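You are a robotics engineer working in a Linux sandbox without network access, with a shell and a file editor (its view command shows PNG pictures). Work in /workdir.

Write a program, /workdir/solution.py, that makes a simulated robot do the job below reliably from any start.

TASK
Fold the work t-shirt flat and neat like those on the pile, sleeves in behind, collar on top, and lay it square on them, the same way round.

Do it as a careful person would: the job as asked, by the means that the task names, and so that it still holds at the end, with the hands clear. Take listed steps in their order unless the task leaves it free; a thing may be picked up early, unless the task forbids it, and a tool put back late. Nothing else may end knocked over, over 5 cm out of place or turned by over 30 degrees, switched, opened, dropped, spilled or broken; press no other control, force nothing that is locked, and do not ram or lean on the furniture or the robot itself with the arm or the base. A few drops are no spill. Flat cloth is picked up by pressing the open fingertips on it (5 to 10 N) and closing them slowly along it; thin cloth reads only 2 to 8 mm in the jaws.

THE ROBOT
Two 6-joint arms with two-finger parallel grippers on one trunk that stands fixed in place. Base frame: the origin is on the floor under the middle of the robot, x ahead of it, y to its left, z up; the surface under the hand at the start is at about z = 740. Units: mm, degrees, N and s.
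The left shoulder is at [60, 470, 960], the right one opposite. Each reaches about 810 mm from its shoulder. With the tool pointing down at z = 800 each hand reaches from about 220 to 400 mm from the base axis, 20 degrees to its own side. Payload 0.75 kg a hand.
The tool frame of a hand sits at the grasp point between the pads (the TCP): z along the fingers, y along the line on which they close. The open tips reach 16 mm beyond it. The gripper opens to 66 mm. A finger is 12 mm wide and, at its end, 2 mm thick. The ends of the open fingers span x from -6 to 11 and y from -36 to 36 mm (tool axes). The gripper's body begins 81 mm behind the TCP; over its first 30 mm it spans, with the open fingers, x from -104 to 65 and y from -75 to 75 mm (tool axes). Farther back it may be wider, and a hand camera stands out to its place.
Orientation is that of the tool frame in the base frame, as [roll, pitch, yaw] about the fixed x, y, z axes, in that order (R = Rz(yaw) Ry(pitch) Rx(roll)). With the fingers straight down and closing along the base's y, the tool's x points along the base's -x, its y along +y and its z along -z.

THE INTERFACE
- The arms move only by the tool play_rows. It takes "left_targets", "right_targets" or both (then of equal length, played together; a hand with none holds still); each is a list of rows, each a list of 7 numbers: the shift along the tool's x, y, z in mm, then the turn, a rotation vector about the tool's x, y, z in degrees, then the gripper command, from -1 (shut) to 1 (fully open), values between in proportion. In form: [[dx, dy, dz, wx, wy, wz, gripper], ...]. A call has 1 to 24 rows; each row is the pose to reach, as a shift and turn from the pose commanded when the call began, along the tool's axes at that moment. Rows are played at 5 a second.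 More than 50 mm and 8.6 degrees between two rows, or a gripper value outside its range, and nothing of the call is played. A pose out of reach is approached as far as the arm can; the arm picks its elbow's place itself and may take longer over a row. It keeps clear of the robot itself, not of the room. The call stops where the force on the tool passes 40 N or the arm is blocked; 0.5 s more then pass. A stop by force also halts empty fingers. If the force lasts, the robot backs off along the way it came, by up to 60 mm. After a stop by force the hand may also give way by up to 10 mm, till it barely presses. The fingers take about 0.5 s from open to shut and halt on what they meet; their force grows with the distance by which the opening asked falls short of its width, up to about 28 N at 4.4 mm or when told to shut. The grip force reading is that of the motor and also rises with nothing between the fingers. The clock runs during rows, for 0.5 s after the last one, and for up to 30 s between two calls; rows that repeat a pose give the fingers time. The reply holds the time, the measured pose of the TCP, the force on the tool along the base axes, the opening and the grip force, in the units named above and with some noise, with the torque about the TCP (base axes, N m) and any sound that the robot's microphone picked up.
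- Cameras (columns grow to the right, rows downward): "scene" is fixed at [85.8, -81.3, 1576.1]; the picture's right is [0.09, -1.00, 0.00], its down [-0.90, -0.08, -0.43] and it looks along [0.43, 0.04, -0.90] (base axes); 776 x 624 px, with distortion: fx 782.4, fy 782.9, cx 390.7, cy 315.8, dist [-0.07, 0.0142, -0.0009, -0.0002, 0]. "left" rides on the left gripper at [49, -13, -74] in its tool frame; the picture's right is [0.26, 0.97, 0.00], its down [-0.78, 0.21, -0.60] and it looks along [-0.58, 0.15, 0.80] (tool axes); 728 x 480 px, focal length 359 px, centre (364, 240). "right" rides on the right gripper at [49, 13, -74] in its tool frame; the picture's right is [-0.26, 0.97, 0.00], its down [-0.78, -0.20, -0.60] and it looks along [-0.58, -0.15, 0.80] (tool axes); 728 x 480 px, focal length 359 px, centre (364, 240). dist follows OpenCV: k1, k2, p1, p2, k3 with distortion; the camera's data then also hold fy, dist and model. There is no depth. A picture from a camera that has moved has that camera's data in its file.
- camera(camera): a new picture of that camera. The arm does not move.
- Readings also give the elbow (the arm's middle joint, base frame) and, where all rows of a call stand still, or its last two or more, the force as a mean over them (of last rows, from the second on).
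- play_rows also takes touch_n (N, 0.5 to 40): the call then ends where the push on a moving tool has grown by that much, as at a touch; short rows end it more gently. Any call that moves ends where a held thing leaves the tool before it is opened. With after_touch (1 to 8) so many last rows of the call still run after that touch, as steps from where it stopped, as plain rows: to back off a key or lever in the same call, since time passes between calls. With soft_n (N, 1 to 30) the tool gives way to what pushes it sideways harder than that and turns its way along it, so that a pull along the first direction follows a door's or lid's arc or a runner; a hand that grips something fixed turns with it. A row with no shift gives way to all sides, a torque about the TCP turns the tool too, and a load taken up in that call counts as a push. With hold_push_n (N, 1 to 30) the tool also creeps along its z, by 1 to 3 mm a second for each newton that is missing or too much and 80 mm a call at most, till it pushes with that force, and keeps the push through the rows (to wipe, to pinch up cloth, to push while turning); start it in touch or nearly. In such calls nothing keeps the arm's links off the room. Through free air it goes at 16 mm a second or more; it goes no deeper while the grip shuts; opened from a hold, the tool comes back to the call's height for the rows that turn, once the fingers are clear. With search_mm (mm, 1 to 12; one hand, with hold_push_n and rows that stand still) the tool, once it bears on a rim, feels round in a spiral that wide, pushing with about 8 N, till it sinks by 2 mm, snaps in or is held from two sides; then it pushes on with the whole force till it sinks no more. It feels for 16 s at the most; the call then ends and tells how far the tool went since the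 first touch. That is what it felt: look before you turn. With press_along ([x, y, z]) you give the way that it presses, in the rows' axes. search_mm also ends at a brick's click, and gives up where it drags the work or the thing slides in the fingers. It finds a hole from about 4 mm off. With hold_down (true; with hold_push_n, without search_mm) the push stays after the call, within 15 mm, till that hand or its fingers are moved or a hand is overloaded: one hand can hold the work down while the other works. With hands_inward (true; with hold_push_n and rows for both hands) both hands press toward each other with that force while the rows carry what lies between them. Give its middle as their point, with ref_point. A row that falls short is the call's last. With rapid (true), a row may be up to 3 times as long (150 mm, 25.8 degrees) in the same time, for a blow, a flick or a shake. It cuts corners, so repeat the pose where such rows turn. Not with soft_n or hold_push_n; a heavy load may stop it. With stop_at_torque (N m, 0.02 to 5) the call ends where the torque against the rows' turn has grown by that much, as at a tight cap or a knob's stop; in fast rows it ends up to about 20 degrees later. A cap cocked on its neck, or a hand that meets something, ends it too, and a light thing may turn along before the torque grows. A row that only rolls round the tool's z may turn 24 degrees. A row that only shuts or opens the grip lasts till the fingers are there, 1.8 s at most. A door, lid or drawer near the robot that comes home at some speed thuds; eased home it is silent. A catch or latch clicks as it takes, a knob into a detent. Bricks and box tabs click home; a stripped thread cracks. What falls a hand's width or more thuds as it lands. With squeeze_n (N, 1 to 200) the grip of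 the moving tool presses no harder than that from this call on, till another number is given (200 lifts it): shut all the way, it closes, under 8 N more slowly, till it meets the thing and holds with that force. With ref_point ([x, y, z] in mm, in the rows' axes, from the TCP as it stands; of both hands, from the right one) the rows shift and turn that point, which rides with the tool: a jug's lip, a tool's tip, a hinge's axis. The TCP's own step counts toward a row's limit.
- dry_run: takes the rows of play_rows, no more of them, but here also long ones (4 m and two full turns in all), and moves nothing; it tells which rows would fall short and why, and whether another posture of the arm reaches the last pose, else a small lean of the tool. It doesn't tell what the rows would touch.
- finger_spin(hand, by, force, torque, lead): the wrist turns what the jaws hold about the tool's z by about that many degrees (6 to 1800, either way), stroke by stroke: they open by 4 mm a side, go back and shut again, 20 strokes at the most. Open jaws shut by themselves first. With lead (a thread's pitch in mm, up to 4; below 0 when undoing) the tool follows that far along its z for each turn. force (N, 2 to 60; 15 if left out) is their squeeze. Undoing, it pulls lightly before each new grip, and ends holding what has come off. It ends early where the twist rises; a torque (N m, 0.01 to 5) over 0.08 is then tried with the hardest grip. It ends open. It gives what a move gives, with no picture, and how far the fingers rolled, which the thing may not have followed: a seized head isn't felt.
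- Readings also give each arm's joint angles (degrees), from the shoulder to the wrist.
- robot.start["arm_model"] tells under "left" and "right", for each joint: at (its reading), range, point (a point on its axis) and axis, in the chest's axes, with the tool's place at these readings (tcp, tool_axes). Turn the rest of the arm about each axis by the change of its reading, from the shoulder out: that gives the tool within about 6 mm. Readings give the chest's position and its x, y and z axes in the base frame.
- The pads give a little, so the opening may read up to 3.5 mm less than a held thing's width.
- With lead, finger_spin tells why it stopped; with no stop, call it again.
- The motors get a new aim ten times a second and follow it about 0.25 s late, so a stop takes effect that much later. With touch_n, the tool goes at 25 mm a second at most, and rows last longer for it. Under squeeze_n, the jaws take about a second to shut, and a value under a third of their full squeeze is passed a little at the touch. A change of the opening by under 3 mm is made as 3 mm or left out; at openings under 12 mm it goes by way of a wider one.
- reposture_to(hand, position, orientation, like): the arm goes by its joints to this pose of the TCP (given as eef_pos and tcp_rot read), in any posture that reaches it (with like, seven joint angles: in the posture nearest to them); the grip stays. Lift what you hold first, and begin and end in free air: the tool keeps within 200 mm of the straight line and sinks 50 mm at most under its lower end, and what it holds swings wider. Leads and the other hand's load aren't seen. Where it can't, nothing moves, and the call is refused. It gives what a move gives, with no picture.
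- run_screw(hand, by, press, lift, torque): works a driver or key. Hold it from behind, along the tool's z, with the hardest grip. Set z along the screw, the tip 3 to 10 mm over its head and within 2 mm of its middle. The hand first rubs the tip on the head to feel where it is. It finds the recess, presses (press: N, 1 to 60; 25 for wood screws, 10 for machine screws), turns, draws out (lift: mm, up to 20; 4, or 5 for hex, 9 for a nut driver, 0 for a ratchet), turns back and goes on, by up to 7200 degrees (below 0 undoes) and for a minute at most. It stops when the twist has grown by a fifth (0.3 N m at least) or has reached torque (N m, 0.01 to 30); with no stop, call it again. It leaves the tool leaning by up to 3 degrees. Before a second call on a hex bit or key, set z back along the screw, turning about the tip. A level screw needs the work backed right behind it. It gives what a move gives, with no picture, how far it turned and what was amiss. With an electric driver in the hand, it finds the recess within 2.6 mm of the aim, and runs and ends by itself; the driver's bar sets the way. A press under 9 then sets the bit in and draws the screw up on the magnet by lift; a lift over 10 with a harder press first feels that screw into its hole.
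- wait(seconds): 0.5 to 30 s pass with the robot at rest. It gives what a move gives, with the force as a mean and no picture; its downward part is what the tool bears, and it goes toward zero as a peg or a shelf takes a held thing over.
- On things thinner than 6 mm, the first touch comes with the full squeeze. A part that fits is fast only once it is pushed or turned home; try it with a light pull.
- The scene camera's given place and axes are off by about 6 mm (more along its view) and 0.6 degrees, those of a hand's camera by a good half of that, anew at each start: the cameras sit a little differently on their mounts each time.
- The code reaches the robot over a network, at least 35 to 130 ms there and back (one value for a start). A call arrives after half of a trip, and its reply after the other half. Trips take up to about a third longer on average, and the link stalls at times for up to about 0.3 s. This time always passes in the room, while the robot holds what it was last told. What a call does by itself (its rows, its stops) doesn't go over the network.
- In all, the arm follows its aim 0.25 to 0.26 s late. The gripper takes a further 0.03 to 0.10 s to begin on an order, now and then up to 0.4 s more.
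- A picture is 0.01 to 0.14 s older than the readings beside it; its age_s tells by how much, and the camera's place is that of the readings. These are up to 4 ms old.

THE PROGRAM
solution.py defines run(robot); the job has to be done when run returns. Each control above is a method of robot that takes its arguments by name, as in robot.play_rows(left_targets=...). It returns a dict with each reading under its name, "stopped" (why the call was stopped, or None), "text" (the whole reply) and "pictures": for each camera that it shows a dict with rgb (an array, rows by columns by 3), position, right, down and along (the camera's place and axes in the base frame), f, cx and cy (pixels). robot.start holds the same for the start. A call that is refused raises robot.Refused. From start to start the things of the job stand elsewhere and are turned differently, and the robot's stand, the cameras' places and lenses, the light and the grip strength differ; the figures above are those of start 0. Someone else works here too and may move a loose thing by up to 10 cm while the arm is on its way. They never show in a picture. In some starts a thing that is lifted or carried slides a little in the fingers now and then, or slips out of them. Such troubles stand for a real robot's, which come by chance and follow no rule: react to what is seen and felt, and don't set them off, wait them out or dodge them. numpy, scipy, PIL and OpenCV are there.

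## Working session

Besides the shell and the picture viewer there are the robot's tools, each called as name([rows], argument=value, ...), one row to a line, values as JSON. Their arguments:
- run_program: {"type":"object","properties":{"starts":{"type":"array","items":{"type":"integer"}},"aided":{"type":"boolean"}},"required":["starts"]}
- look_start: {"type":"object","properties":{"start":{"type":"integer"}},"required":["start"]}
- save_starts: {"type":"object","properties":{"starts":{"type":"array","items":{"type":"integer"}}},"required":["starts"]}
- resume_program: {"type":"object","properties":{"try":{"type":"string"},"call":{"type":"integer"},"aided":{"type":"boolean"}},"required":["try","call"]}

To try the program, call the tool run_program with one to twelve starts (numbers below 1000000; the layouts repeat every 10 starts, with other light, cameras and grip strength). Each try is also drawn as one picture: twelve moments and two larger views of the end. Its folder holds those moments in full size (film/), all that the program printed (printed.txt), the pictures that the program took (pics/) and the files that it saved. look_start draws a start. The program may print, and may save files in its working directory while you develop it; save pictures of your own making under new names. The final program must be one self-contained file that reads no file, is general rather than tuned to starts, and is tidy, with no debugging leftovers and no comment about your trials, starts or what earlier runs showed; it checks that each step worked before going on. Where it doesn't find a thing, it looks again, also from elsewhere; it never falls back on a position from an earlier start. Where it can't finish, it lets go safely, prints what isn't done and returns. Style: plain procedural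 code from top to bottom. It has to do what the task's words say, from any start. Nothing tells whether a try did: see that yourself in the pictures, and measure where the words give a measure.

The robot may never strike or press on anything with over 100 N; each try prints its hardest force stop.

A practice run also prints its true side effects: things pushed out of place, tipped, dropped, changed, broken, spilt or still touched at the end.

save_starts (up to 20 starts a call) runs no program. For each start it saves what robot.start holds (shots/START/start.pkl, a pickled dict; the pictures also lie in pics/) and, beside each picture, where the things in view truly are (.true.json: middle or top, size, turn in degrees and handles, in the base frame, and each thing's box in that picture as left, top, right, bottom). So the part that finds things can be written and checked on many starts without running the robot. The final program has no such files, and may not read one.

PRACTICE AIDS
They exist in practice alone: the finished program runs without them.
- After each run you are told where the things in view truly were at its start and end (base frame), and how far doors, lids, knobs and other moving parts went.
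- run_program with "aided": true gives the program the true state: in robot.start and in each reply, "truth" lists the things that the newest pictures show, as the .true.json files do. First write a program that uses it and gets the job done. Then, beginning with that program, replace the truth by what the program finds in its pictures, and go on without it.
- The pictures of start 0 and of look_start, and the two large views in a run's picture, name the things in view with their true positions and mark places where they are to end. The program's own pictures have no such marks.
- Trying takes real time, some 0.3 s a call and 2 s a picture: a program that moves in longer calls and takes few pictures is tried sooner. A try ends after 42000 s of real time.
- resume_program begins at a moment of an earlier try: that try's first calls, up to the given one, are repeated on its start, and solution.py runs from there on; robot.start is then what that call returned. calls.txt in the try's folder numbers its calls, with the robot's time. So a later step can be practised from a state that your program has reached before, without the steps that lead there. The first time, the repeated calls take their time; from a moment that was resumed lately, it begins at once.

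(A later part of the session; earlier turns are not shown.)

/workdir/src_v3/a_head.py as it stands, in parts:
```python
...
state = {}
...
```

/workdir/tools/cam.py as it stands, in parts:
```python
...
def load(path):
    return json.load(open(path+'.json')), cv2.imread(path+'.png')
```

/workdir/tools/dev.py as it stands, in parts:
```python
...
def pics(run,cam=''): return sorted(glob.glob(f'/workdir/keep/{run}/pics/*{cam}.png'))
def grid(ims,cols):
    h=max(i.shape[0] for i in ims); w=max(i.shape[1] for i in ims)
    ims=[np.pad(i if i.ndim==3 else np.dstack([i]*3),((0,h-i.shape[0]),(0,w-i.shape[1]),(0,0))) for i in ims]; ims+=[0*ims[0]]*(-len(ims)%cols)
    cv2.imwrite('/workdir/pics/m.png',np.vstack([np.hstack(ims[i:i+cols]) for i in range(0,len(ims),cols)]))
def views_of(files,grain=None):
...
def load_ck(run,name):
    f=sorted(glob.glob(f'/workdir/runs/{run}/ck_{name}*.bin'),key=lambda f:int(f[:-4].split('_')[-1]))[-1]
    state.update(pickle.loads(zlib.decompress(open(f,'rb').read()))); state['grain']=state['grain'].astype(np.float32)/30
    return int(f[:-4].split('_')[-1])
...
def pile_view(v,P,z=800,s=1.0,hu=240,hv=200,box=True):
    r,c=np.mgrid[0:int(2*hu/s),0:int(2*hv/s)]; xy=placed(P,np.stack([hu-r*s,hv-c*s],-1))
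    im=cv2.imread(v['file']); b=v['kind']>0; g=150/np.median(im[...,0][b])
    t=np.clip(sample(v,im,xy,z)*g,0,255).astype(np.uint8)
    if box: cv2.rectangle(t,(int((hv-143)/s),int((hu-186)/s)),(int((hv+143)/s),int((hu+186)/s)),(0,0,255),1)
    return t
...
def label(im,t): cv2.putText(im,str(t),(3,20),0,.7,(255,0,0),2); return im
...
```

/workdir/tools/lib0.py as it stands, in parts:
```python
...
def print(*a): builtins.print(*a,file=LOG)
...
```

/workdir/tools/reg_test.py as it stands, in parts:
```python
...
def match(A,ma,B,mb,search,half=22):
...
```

View /workdir/pics/m.png

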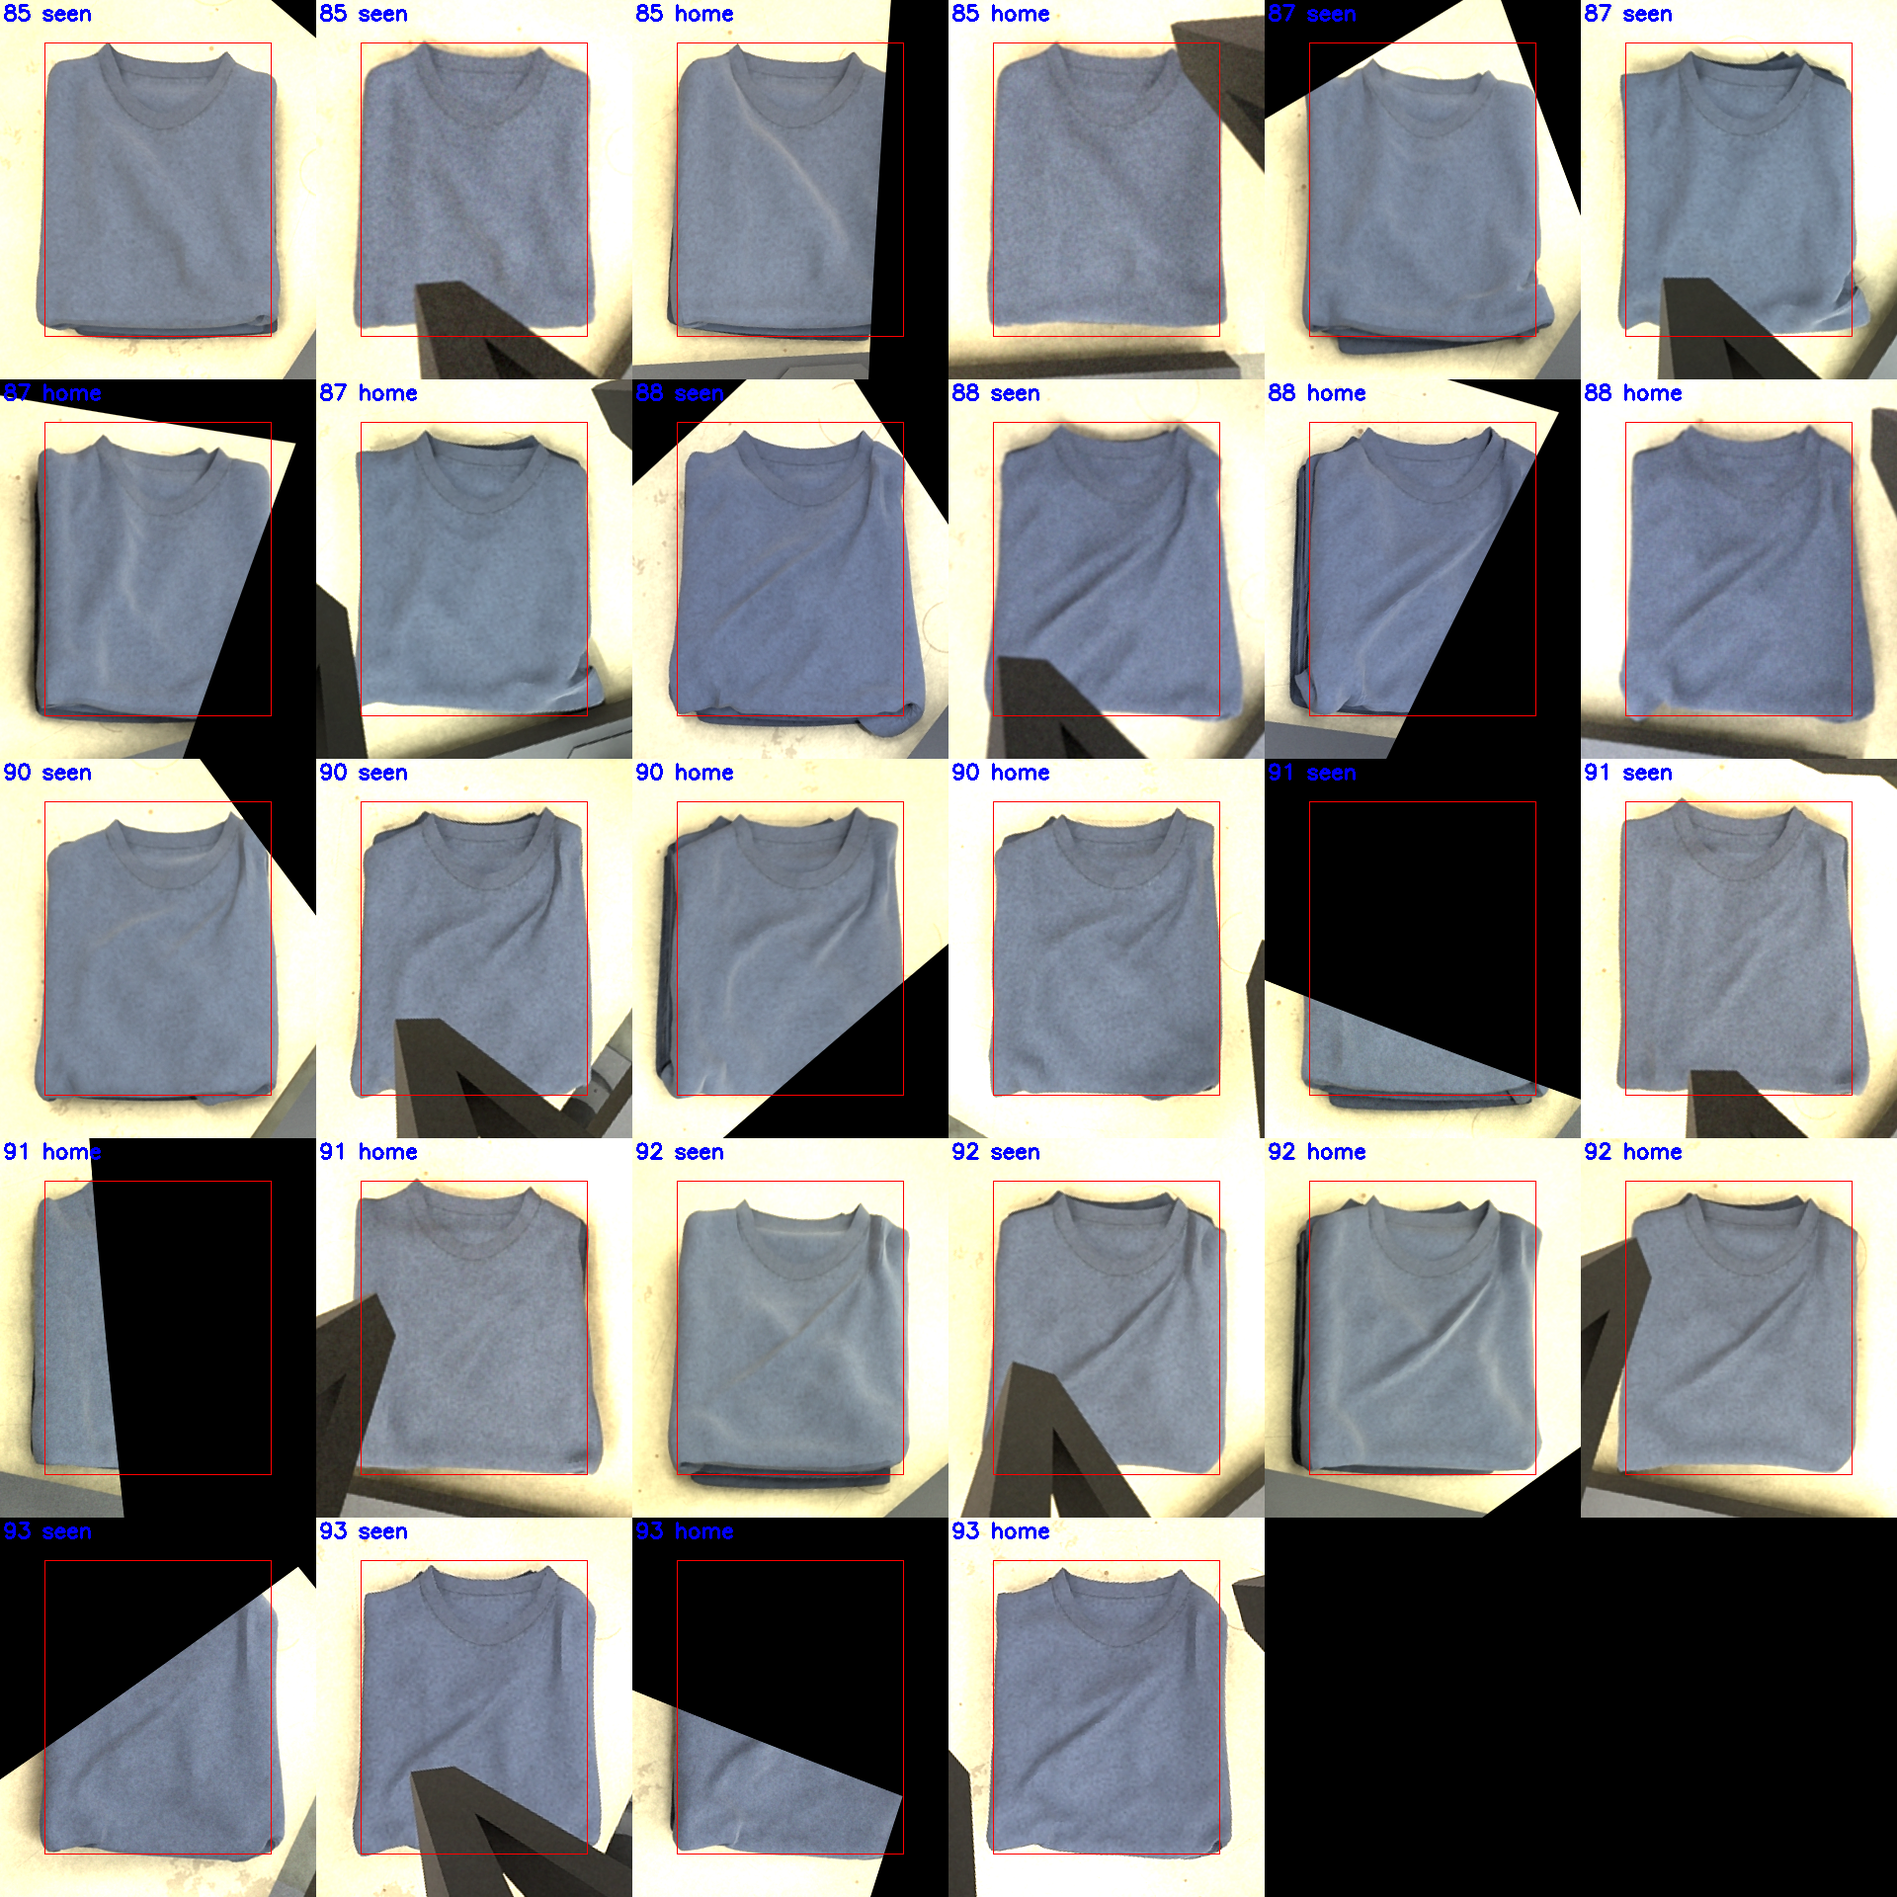

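```bash
cd /workdir && ls runs/056_start85 runs/056_start85/* | head -60; cat runs/056_start85/printed.txt | head -30; grep -E "^PAT" runs/056*/log.txt | awk '{printf "%s ", $4; if (NR%8==0) print ""}'; cat tools/dev.py
```

```text
runs/056_start85/calls.txt
runs/056_start85/ck_hang_139.bin
runs/056_start85/ck_home_235.bin
runs/056_start85/ck_ready_116.bin
runs/056_start85/ck_seen_151.bin
runs/056_start85/ck_seen_167.bin
runs/056_start85/ck_seen_189.bin
runs/056_start85/ck_unspread_28.bin
runs/056_start85/ck_unspread_45.bin
runs/056_start85/film.png
runs/056_start85/log.txt
runs/056_start85/printed.txt
runs/056_start85/solution.py

runs/056_start85:
calls.txt
ck_hang_139.bin
ck_home_235.bin
ck_ready_116.bin
ck_seen_151.bin
ck_seen_167.bin
ck_seen_189.bin
ck_unspread_28.bin
ck_unspread_45.bin
film
film.png
log.txt
pics
printed.txt
solution.py

runs/056_start85/film:
00_0s.png
01_32s.png
02_64s.png
03_102s.png
04_134s.png
05_190s.png
06_248s.png
07_282s.png
08_298s.png
09_319s.png
10_346s.png
11_382s.png

runs/056_start85/pics:
000_left.json
000_left.png
000_right.json
000_right.png
000_scene.json
000_scene.png
002_scene.json
002_scene.png
003_left.json
003_left.png
004_right.json
004_right.png
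006_scene.json
006_scene.png
821.0 821.0 821.0 821.0 820.0 821.0 820.0 820.0 
825.0 825.0 825.0 826.0 824.0 824.0 823.0 823.0 
828.0 819.0 819.0 819.0 819.0 819.0 819.0 819.0 
816.0 814.0 814.0 815.0 813.0 815.0 812.0 812.0 
816.0 816.0 816.0 816.0 816.0 816.0 815.0 815.0 
820.0 813.0 813.0 814.0 813.0 814.0 812.0 812.0 
831.0 821.0 821.0 821.0 821.0 821.0 821.0 821.0 
import glob,json,os,re,time,sys
for f in sorted(glob.glob('/workdir/src/[a-y]_*.py')): exec(compile(open(f).read(),f,'exec'))
np.set_printoptions(suppress=True,linewidth=200,precision=1)
def picture(f):
    f=f.replace('.png',''); c=json.load(open(f+'.json')); c['rgb']=cv2.imread(f+'.png')[...,::-1].copy(); return c
def pics(run,cam=''): return sorted(glob.glob(f'/workdir/keep/{run}/pics/*{cam}.png'))
def grid(ims,cols):
    h=max(i.shape[0] for i in ims); w=max(i.shape[1] for i in ims)
    ims=[np.pad(i if i.ndim==3 else np.dstack([i]*3),((0,h-i.shape[0]),(0,w-i.shape[1]),(0,0))) for i in ims]; ims+=[0*ims[0]]*(-len(ims)%cols)
    cv2.imwrite('/workdir/pics/m.png',np.vstack([np.hstack(ims[i:i+cols]) for i in range(0,len(ims),cols)]))
def views_of(files,grain=None):
    state.setdefault('change',{h:np.zeros(6) for h in HANDS})
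    out=[]; state['grain']=np.zeros(MAP_XY.shape[:2],np.float32) if grain is None else grain
    class R:
        def camera(s,camera): return {'pictures':{camera:picture(f)}}
    state['robot']=R()
    for f in files:
        v=take_view(f[:-4].split('_')[-1])
        if v is not None: v['file']=f; out.append(v)
    return out
def trace_picture(*a): pass
def photo(views,z=745):
    out=np.zeros(MAP_XY.shape[:2]+(3,),np.uint8); have=np.zeros(MAP_XY.shape[:2],bool)
    for v in views:
        im=cv2.imread(v['file']); k=sample(v,np.abs(v['kind']),MAP_XY,z); k=cv2.morphologyEx((k>.5).astype(np.uint8),cv2.MORPH_CLOSE,disc(3))>0
        b=v['kind']>0; g=130/np.median(im[...,0][b]) if b.any() else 1
        t=np.clip(sample(v,im,MAP_XY,z)*g,0,255).astype(np.uint8); m=(k&~have)|(~have&(out.sum(2)==0)); out[m]=t[m]; have|=k
    return out
def px(p): return tuple(int(round(x)) for x in cell_of(p)[::-1])
def poly(im,P,c=(0,0,255),closed=True): cv2.polylines(im,[np.array([px(p) for p in P])],closed,c,1)

def note(*a): pass
def trace_move(*a): pass
def checkpoint(*a): pass
import pickle,zlib
def load_ck(run,name):
    f=sorted(glob.glob(f'/workdir/runs/{run}/ck_{name}*.bin'),key=lambda f:int(f[:-4].split('_')[-1]))[-1]
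    state.update(pickle.loads(zlib.decompress(open(f,'rb').read()))); state['grain']=state['grain'].astype(np.float32)/30
    return int(f[:-4].split('_')[-1])
def last_look(run,k=-1):
    F=pics(run); i=[i for i,f in enumerate(F) if 'scene' in f and '/000_' not in f][k]; return [f for f in F[i:i+4] if f==F[i] or 'scene' not in f][:3+(len(F)>i+3 and int(F[i+3].split('/')[-1][:3])-int(F[i+2].split('/')[-1][:3])<=3 and 'left' in F[i+3])]
def look_views(run,name,k=-1):
    load_ck(run,name); return views_of(last_look(run,k),state['grain'])
def mark(im,t):
    for i,c in enumerate(t['own_corners']): cv2.circle(im,px(c[:2]),3,(0,255,255) if i<2 else (0,0,255),-1)
    cv2.circle(im,px(t['neck'][:2]),3,(0,255,0),-1)
def look_at(run,ck):
    """views of the last look before this checkpoint"""
    n=load_ck(run,ck); L=[l.split() for l in open(f'/workdir/runs/{run}/log.txt') if re.match(r' #\d+ picture',l)]
    F=pics(run)[-len(L):]; idx=[i for i,l in enumerate(L) if int(l[0][1:])<=n]; i=max(i for i in idx if L[i][2]=='scene')
    return views_of([F[k] for k in idx if i<=k<i+4 and int(L[k][0][1:])-int(L[i][0][1:])<=4],state['grain'])
def pile_view(v,P,z=800,s=1.0,hu=240,hv=200,box=True):
    r,c=np.mgrid[0:int(2*hu/s),0:int(2*hv/s)]; xy=placed(P,np.stack([hu-r*s,hv-c*s],-1))
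    im=cv2.imread(v['file']); b=v['kind']>0; g=150/np.median(im[...,0][b])
    t=np.clip(sample(v,im,xy,z)*g,0,255).astype(np.uint8)
    if box: cv2.rectangle(t,(int((hv-143)/s),int((hu-186)/s)),(int((hv+143)/s),int((hu+186)/s)),(0,0,255),1)
    return t
def looks(run):
    """every look of a run: (call number, files, true own corners + neck)"""
    lines=open(f'/workdir/runs/{run}/log.txt').read().split('\n'); L=[(i,l.split()) for i,l in enumerate(lines) if re.match(r' #\d+ picture',l)]
    F=pics(run)[-len(L):]; out=[]
    for k,(i,l) in enumerate(L):
        if l[2]=='scene':
            n=int(l[0][1:]); ks=[k]
            for j in range(k+1,min(k+4,len(L))):
                if L[j][1][2]=='scene' or int(L[j][1][0][1:])-n>(2 if j<k+3 else 4) or (j==k+3 and L[j][1][2]!='left'): break
                ks.append(j)
            m=re.match(r'  TRUE shirt (\[\[.*?\]\]) (\[.*?\])',lines[i+1])
            out.append((n,[F[j] for j in ks],m and {'own_corners':eval(m[1]),'neck':eval(m[2])}))
    return out
def last_grain(run):
    f=max(glob.glob(f'/workdir/runs/{run}/ck_*.bin'),key=lambda f:int(f[:-4].split('_')[-1])); state.update(pickle.loads(zlib.decompress(open(f,'rb').read()))); state['grain']=state['grain'].astype(np.float32)/30; return state['grain']
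def label(im,t): cv2.putText(im,str(t),(3,20),0,.7,(255,0,0),2); return im
def mark(im,t):
    if not t: return
    for i,c in enumerate(t['own_corners']): cv2.circle(im,px(c[:2]),3,(0,255,255) if i<2 else (0,0,255),-1); cv2.putText(im,str(i),px(c[:2]),0,.45,(255,255,255),1)
    cv2.circle(im,px(t['neck'][:2]),3,(0,255,0),-1)
def shirt_looks(run):
    """every see_shirt of a run: (call, files, truth, later pinch places)"""
    lines=open(f'/workdir/runs/{run}/log.txt').read().split('\n'); L=[(i,l.split()) for i,l in enumerate(lines) if re.match(r' #\d+ picture',l)]
    F=pics(run)[-len(L):]; out=[]
    for k,(i,l) in enumerate(L):
        if l[2]=='left' and re.search(r'l \[ *390 +470 +1290',lines[i-1]):
            j=max(j for j in range(k) if L[j][1][2]=='scene')
            m=re.match(r'  TRUE shirt (\[\[.*?\]\]) (\[.*?\])',lines[L[j][0]+1])
            P=[]
            for a in range(i+1,len(lines)):
                if 'picture' in lines[a]:
                    P=[np.array(re.search(r'\[(.*?)\]',b)[1].split(),float) for b in lines[a-2:a] if re.match(r' #\d+ t',b)]; break
            out.append((int(L[j][1][0][1:]),F[j:k+1],m and {'own_corners':eval(m[1]),'neck':eval(m[2])},P))
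    return out
```

```bash
cd /workdir && ls shots | head -30; python3 -c "
import json,glob
f=sorted(glob.glob('shots/0/pics/*scene*.true.json'))[0]
print(json.dumps(json.load(open(f)))[:3500])"
```

```text
0
1
10
11
12
13
14
15
16
17
18
19
2
3
4
5
6
7
8
9
{"time_s": 0.0, "things": [{"name": "work t-shirt", "centre": [479.0, -78.0, 782.0], "corners": [[609.0, -79.0, 751.0], [416.0, 59.0, 748.0], [353.0, 16.0, 747.0], [441.0, -204.0, 763.0]], "top_z": 869.0, "own_corners": [[448.0, -24.0, 742.0], [388.0, -80.0, 741.0], [519.0, -139.0, 741.0], [373.0, 32.0, 741.0]], "lies_open": 0.13, "neck": [506.0, -73.0, 748.0], "box": [300, 211, 522, 421]}, {"name": "folded work shirt", "centre": [501.0, -427.0, 769.0], "size": [286.0, 372.0, 20.0], "yaw": -69.0, "tilt": 0, "foot_top_z": [760.0, 779.0], "box": [601, 183, 787, 486]}]}
```

```bash
cd /workdir && cat tools/seq.py; python3 tools/seq.py 5 056_start86 056_start89; grep -E "^waist|^rope|TROUBLE" runs/056_start8[469]/log.txt | cut -c1-200
```

```text
# seq.py cols runs... : top views of each look at the shirt
exec(open('/workdir/tools/dev.py').read())
from multiprocessing import Pool
def one(run):
    g=last_grain(run); ims=[]; last=None
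    for n,F,t,P in shirt_looks(run)[1:]:
        if t and last and np.abs(np.array(t['own_corners'])-last['own_corners']).max()<8: continue
        last=t
        im=photo(views_of(F,g)); mark(im,t)
        for p in P: cv2.drawMarker(im,px(p[:2]),(255,0,255),cv2.MARKER_CROSS,12,2)
        ims.append(label(im[100:410,120:580].copy(),run[9:]+f" #{n}"))
    return ims
c=int(sys.argv[1]); f=min(1,1900/460/c); grid([cv2.resize(i,None,fx=f,fy=f,interpolation=cv2.INTER_AREA) for i in sum(Pool(2).map(one,sys.argv[2:]),[])],c)
runs/056_start84/log.txt:rope True 657.07 4.6 2.4
runs/056_start84/log.txt:rope False 664.49 3.5 2.4
runs/056_start84/log.txt:waist [668.9   0.    1.8] [-318.   388.8 -318.   -56.5] [9.7 7.6]
runs/056_start84/log.txt:TROUBLE ('the shirt is not folded straight across', 'spread', 'afresh')
runs/056_start86/log.txt:rope True 673.09 3.3 3.9
runs/056_start86/log.txt:rope False 596.59 4.0 3.8
runs/056_start86/log.txt:waist [613.    0.   -3.2] [-318.   354.5 -318.  -110.2] [1.8 9.6]
runs/056_start86/log.txt:rope True 666.33 2.3 3.7
runs/056_start86/log.txt:rope False 591.2 3.9 3.7
runs/056_start86/log.txt:waist [623.    0.    3.7] [-318.   400.6 -318.   -35.6] [3.5 5.3]
runs/056_start86/log.txt:rope True 651.71 2.9 3.7
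runs/056_start86/log.txt:rope False 573.53 5.1 3.6
runs/056_start86/log.txt:waist [626.5   0.    0.2] [-318.   356.5 -318.   -94.2] [4.5 5.7]
runs/056_start86/log.txt:rope True 626.48 4.3 3.5
runs/056_start86/log.txt:TROUBLE ('the shirt did not fall open', 'other end')
runs/056_start89/log.txt:rope True 602.38 4.2 4.6
runs/056_start89/log.txt:rope False 633.75 4.6 4.4
runs/056_start89/log.txt:rope False 591.79 4.2 4.2
runs/056_start89/log.txt:waist [627.4   0.    1.4] [-318.   368.5 -318.   -67. ] [2.7 2.6]
runs/056_start89/log.txt:rope True 639.68 3.6 4.0
runs/056_start89/log.txt:rope False 601.02 4.6 4.0
runs/056_start89/log.txt:waist [612.3   0.    4.2] [-318.   397.1 -318.   -33. ] [2.4 2.3]
runs/056_start89/log.txt:rope True 651.77 3.4 2.7
runs/056_start89/log.txt:rope False 595.83 5.2 2.7
runs/056_start89/log.txt:waist [631.8   0.    4.4] [-318.   365.1 -318.   -52.4] [8.  2.5]
runs/056_start89/log.txt:TROUBLE ('the shirt did not fall open', 'other end')
```

View /workdir/pics/m.png

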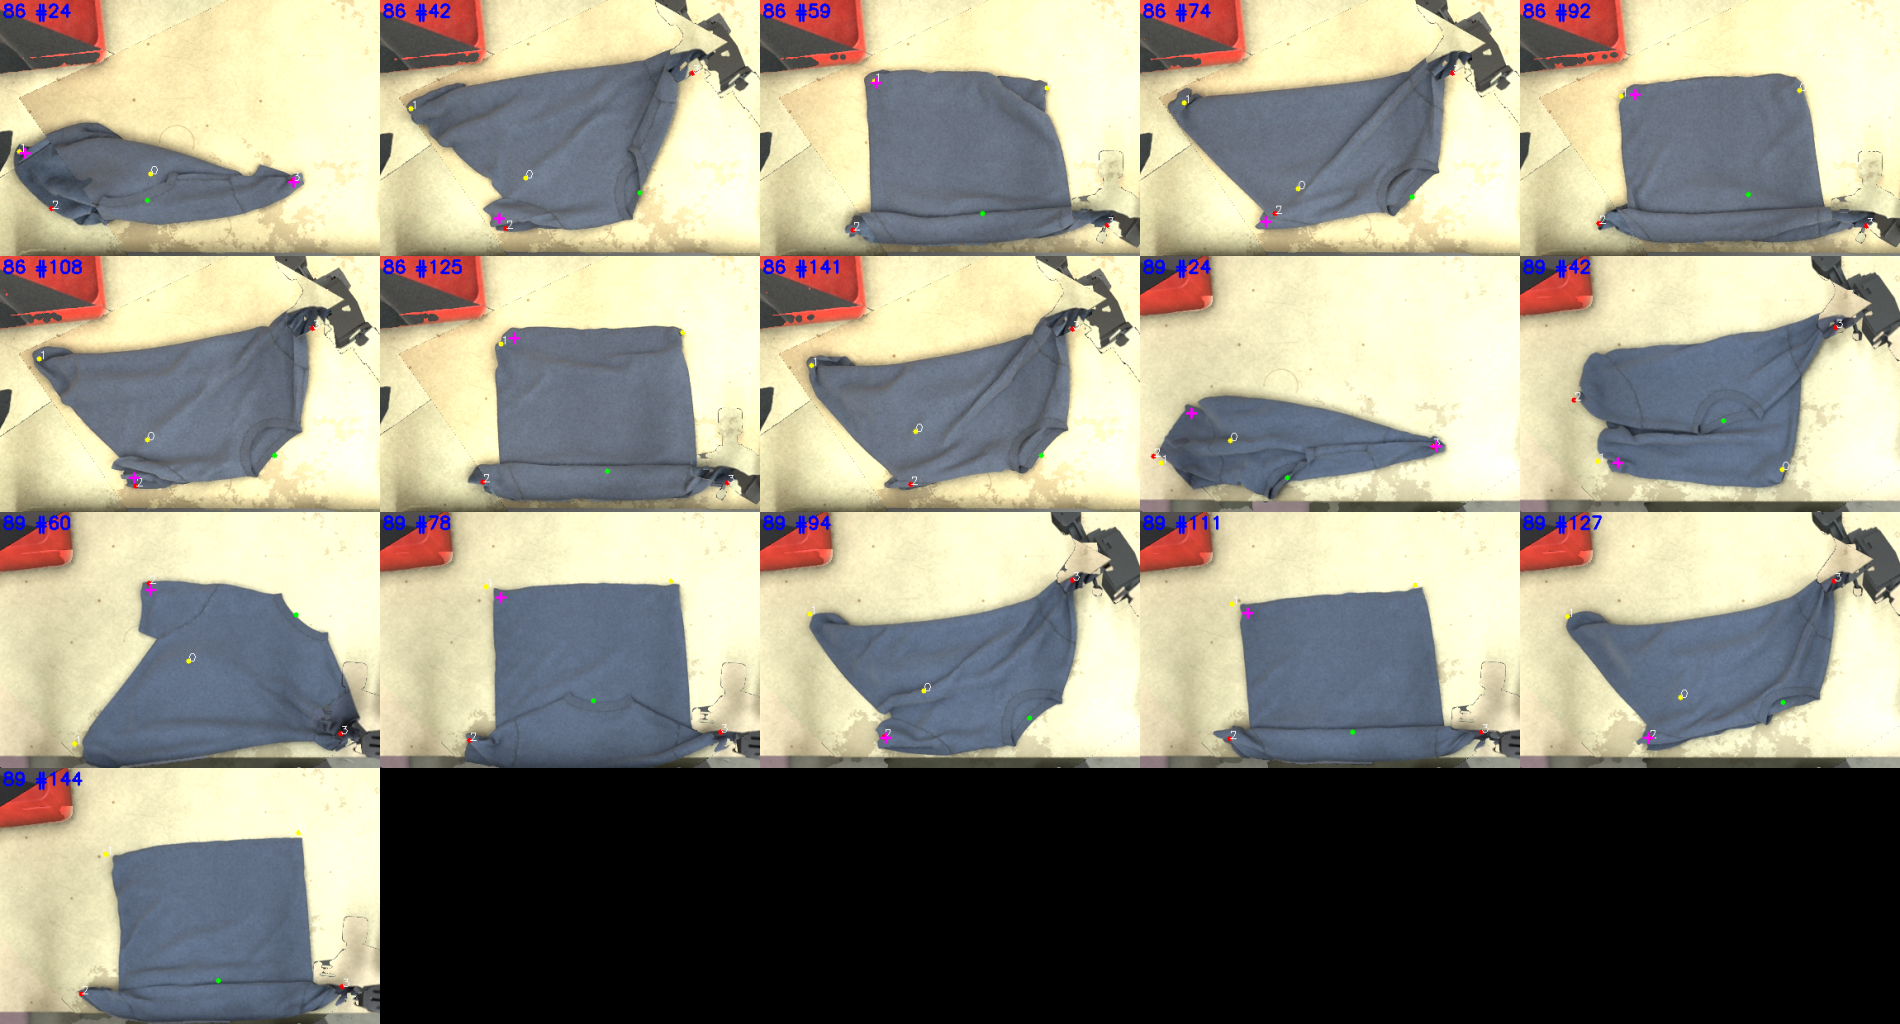

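```bash
cd /workdir && for r in runs/05[456]_*; do echo -n "$r: "; grep -E "^waist|^rope|^half" $r/log.txt | awk '/^rope/{printf "| %s %d (%s %s) ", substr($2,1,1),$3,$4,$5} /^waist/{gsub(/[\[\]]/,""); printf "HEM %d ", $2-160*$4/57.3} /^half/{gsub(/[\[\]]/,""); printf "half %d ", $6}'; echo; done
```

```text
runs/054_start69: | T 590 (7.0 2.4) | F 650 (3.7 2.4) HEM 695 half 179 half 179 
runs/054_start70: | T 633 (4.0 4.0) | F 646 (2.9 4.0) HEM 688 half 179 half 179 
runs/054_start71: | T 642 (3.6 3.7) | F 653 (4.8 3.6) HEM 718 half 181 half 181 
runs/054_start72: | T 615 (2.9 3.8) | F 651 (3.2 3.5) HEM 712 half 179 half 179 
runs/054_start73: | T 659 (5.0 5.0) | F 653 (3.2 4.8) HEM 703 half 179 half 180 
runs/054_start75: | T 645 (7.2 3.3) | F 637 (3.3 3.3) HEM 692 half 181 half 181 
runs/054_start78: | T 655 (4.2 3.4) | F 642 (3.6 3.1) HEM 689 half 181 half 181 
runs/055_start74: | T 670 (4.2 3.1) | F 655 (3.6 3.1) HEM 649 half 361 half 350 
runs/055_start76: | T 647 (4.7 2.9) | F 668 (4.7 2.9) HEM 692 half 362 half 362 
runs/055_start77: | T 677 (3.4 3.6) | F 587 (3.1 3.4) HEM 623 | T 614 (3.4 3.6) | F 612 (3.4 3.6) HEM 681 half 382 
runs/055_start79: | T 585 (4.1 2.0) | F 668 (2.7 1.9) HEM 711 half 368 half 369 
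runs/055_start80: | T 637 (4.7 3.5) | F 653 (3.5 3.1) HEM 684 half 387 | F 579 (4.3 5.5) HEM 599 
runs/055_start81: | T 595 (3.7 3.9) | F 650 (3.5 3.9) HEM 706 half 374 half 370 | T 429 (6.6 1.0) | F 433 (6.3 0.9) HEM 662 | T 484 (3.7 0.8) | F 445 (3.1 0.8) HEM 646 
runs/055_start83: | T 617 (4.1 2.6) | F 689 (3.3 2.6) HEM 693 half 353 half 352 
runs/056_start84: | T 657 (4.6 2.4) | F 664 (3.5 2.4) HEM 663 
runs/056_start85: | T 657 (3.6 2.7) | F 644 (3.3 2.7) HEM 676 half 366 half 366 
runs/056_start86: | T 673 (3.3 3.9) | F 596 (4.0 3.8) HEM 621 | T 666 (2.3 3.7) | F 591 (3.9 3.7) HEM 612 | T 651 (2.9 3.7) | F 573 (5.1 3.6) HEM 625 | T 626 (4.3 3.5) 
runs/056_start87: | T 683 (3.3 3.0) | F 646 (2.6 3.0) HEM 679 half 357 half 357 
runs/056_start88: | T 652 (3.6 2.4) | F 664 (3.6 2.3) HEM 667 half 363 half 363 
runs/056_start89: | T 602 (4.2 4.6) | F 633 (4.6 4.4) | F 591 (4.2 4.2) HEM 623 | T 639 (3.6 4.0) | F 601 (4.6 4.0) HEM 600 | T 651 (3.4 2.7) | F 595 (5.2 2.7) HEM 619 
runs/056_start90: | T 676 (5.5 3.1) | F 619 (7.0 3.1) HEM 639 half 369 half 369 
runs/056_start91: | T 606 (4.3 2.7) | F 648 (3.4 2.7) HEM 690 half 370 half 370 
runs/056_start92: | T 627 (3.4 3.4) | F 654 (1.9 3.4) HEM 637 | T 567 (3.8 3.0) | F 600 (3.0 3.0) | F 592 (3.4 3.0) HEM 654 half 352 half 352 
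runs/056_start93: | T 677 (3.5 3.2) | F 665 (3.5 3.2) | F 627 (4.2 3.2) HEM 689 half 365 half 365 
```

```bash
cd /workdir && python3 tools/seq.py 4 056_start84 056_start88 056_start90 055_start74; grep -nE "fold ends|^pinch|^widths" runs/056_start84/log.txt | cut -c1-400
```

```text
42:pinch left miss [-0.  -0.3 -0.1]
72:pinch right miss [-0.4 -0.6  2.7]
73:pinch left miss [-0.3 -3.4  4.3]
97:pinch left miss [ 1.6 -0.8  4.5]
117:fold ends {'left': (array([338.9, 378.7]), np.float64(-88.22108222956939)), 'right': (array([352.8, -66.3]), np.float64(91.77891777043061))} {'left': (array([338.9, 378.7, 756. ]), np.float64(-88.22108222956939), array([ 0., -0.])), 'right': (array([352.8, -66.3, 756. ]), np.float64(91.77891777043061), array([-0.,  0.]))} 226.63
132:pinch left miss [-0.7 -0.1  2.1]
133:pinch right miss [1.4 2.4 7.2]
138:widths 2.2 2.7
```

View /workdir/pics/m.png

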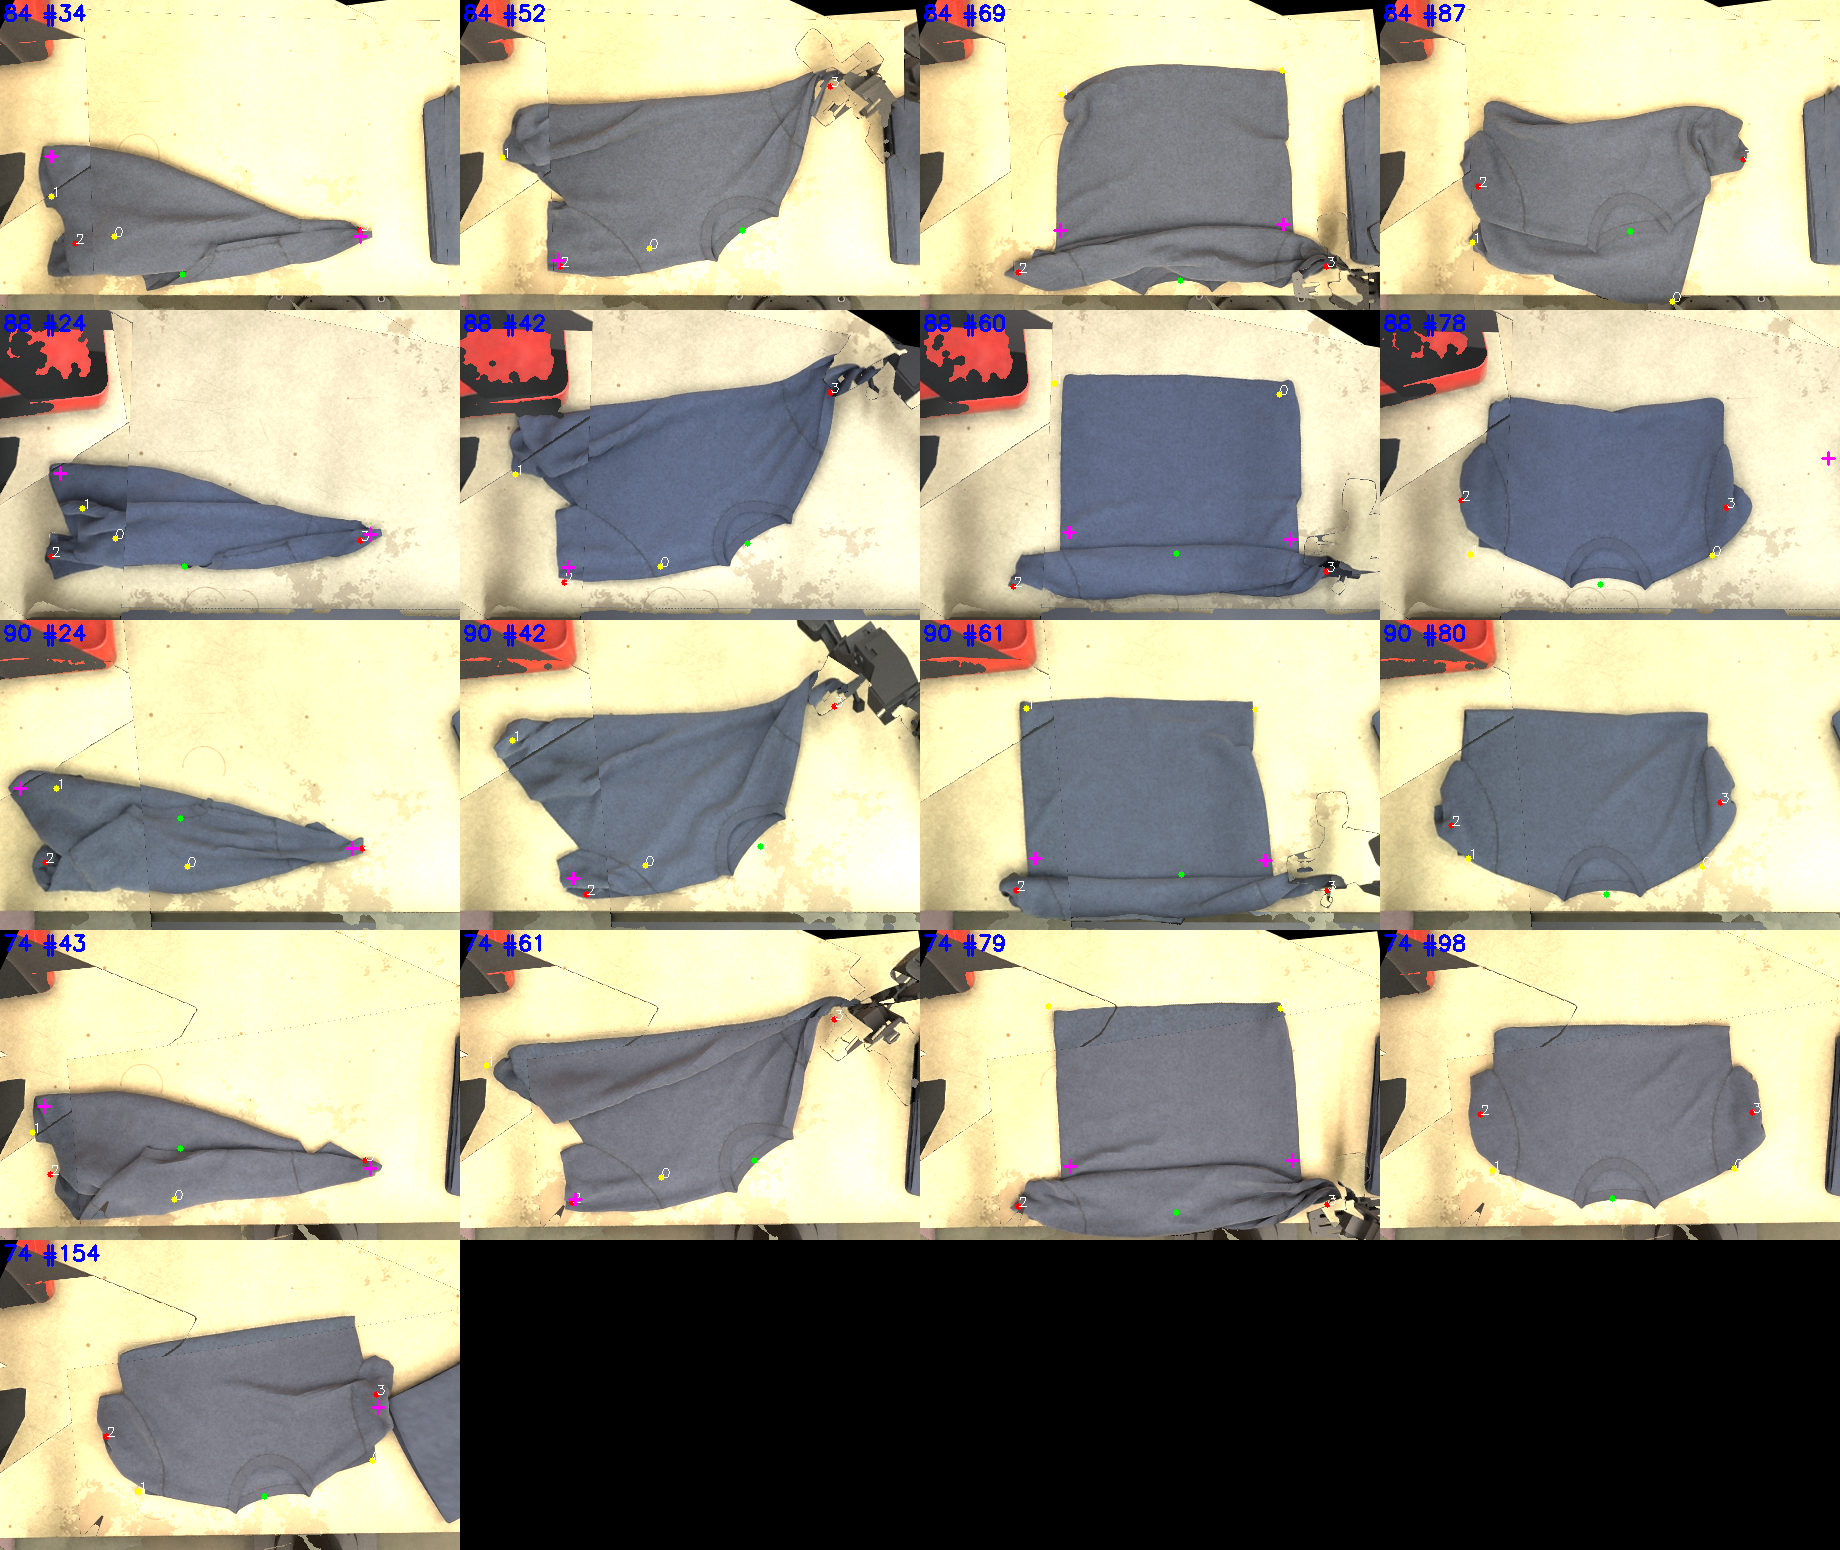

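```bash
cd /workdir && cat > tools/first.py <<'E'
# first.py k runs... : right-hand views of the packet at the k-th 'seen' checkpoint
exec(open('/workdir/tools/dev.py').read())
ims=[]
for run in sys.argv[2:]:
    ns=sorted(int(f[:-4].split('_')[-1]) for f in glob.glob(f'/workdir/runs/{run}/ck_seen*'))
    if not ns: continue
    n=load_ck(run,f'seen_{ns[int(sys.argv[1])]}'); L=[l.split() for l in open(f'/workdir/runs/{run}/log.txt') if re.match(r' #\d+ picture',l)]
    F=pics(run)[-len(L):]; idx=[i for i,l in enumerate(L) if int(l[0][1:])<=n and l[2]=='right'][-2:]
    for v in views_of([F[i] for i in idx],state['grain'])[-1:]: ims.append(label(pile_view(v,state['pile'],800,s=.85),run[9:]))
grid(ims,4)
E
python3 tools/first.py 0 $(ls runs | grep 056_)
```

```text
(no output)
```

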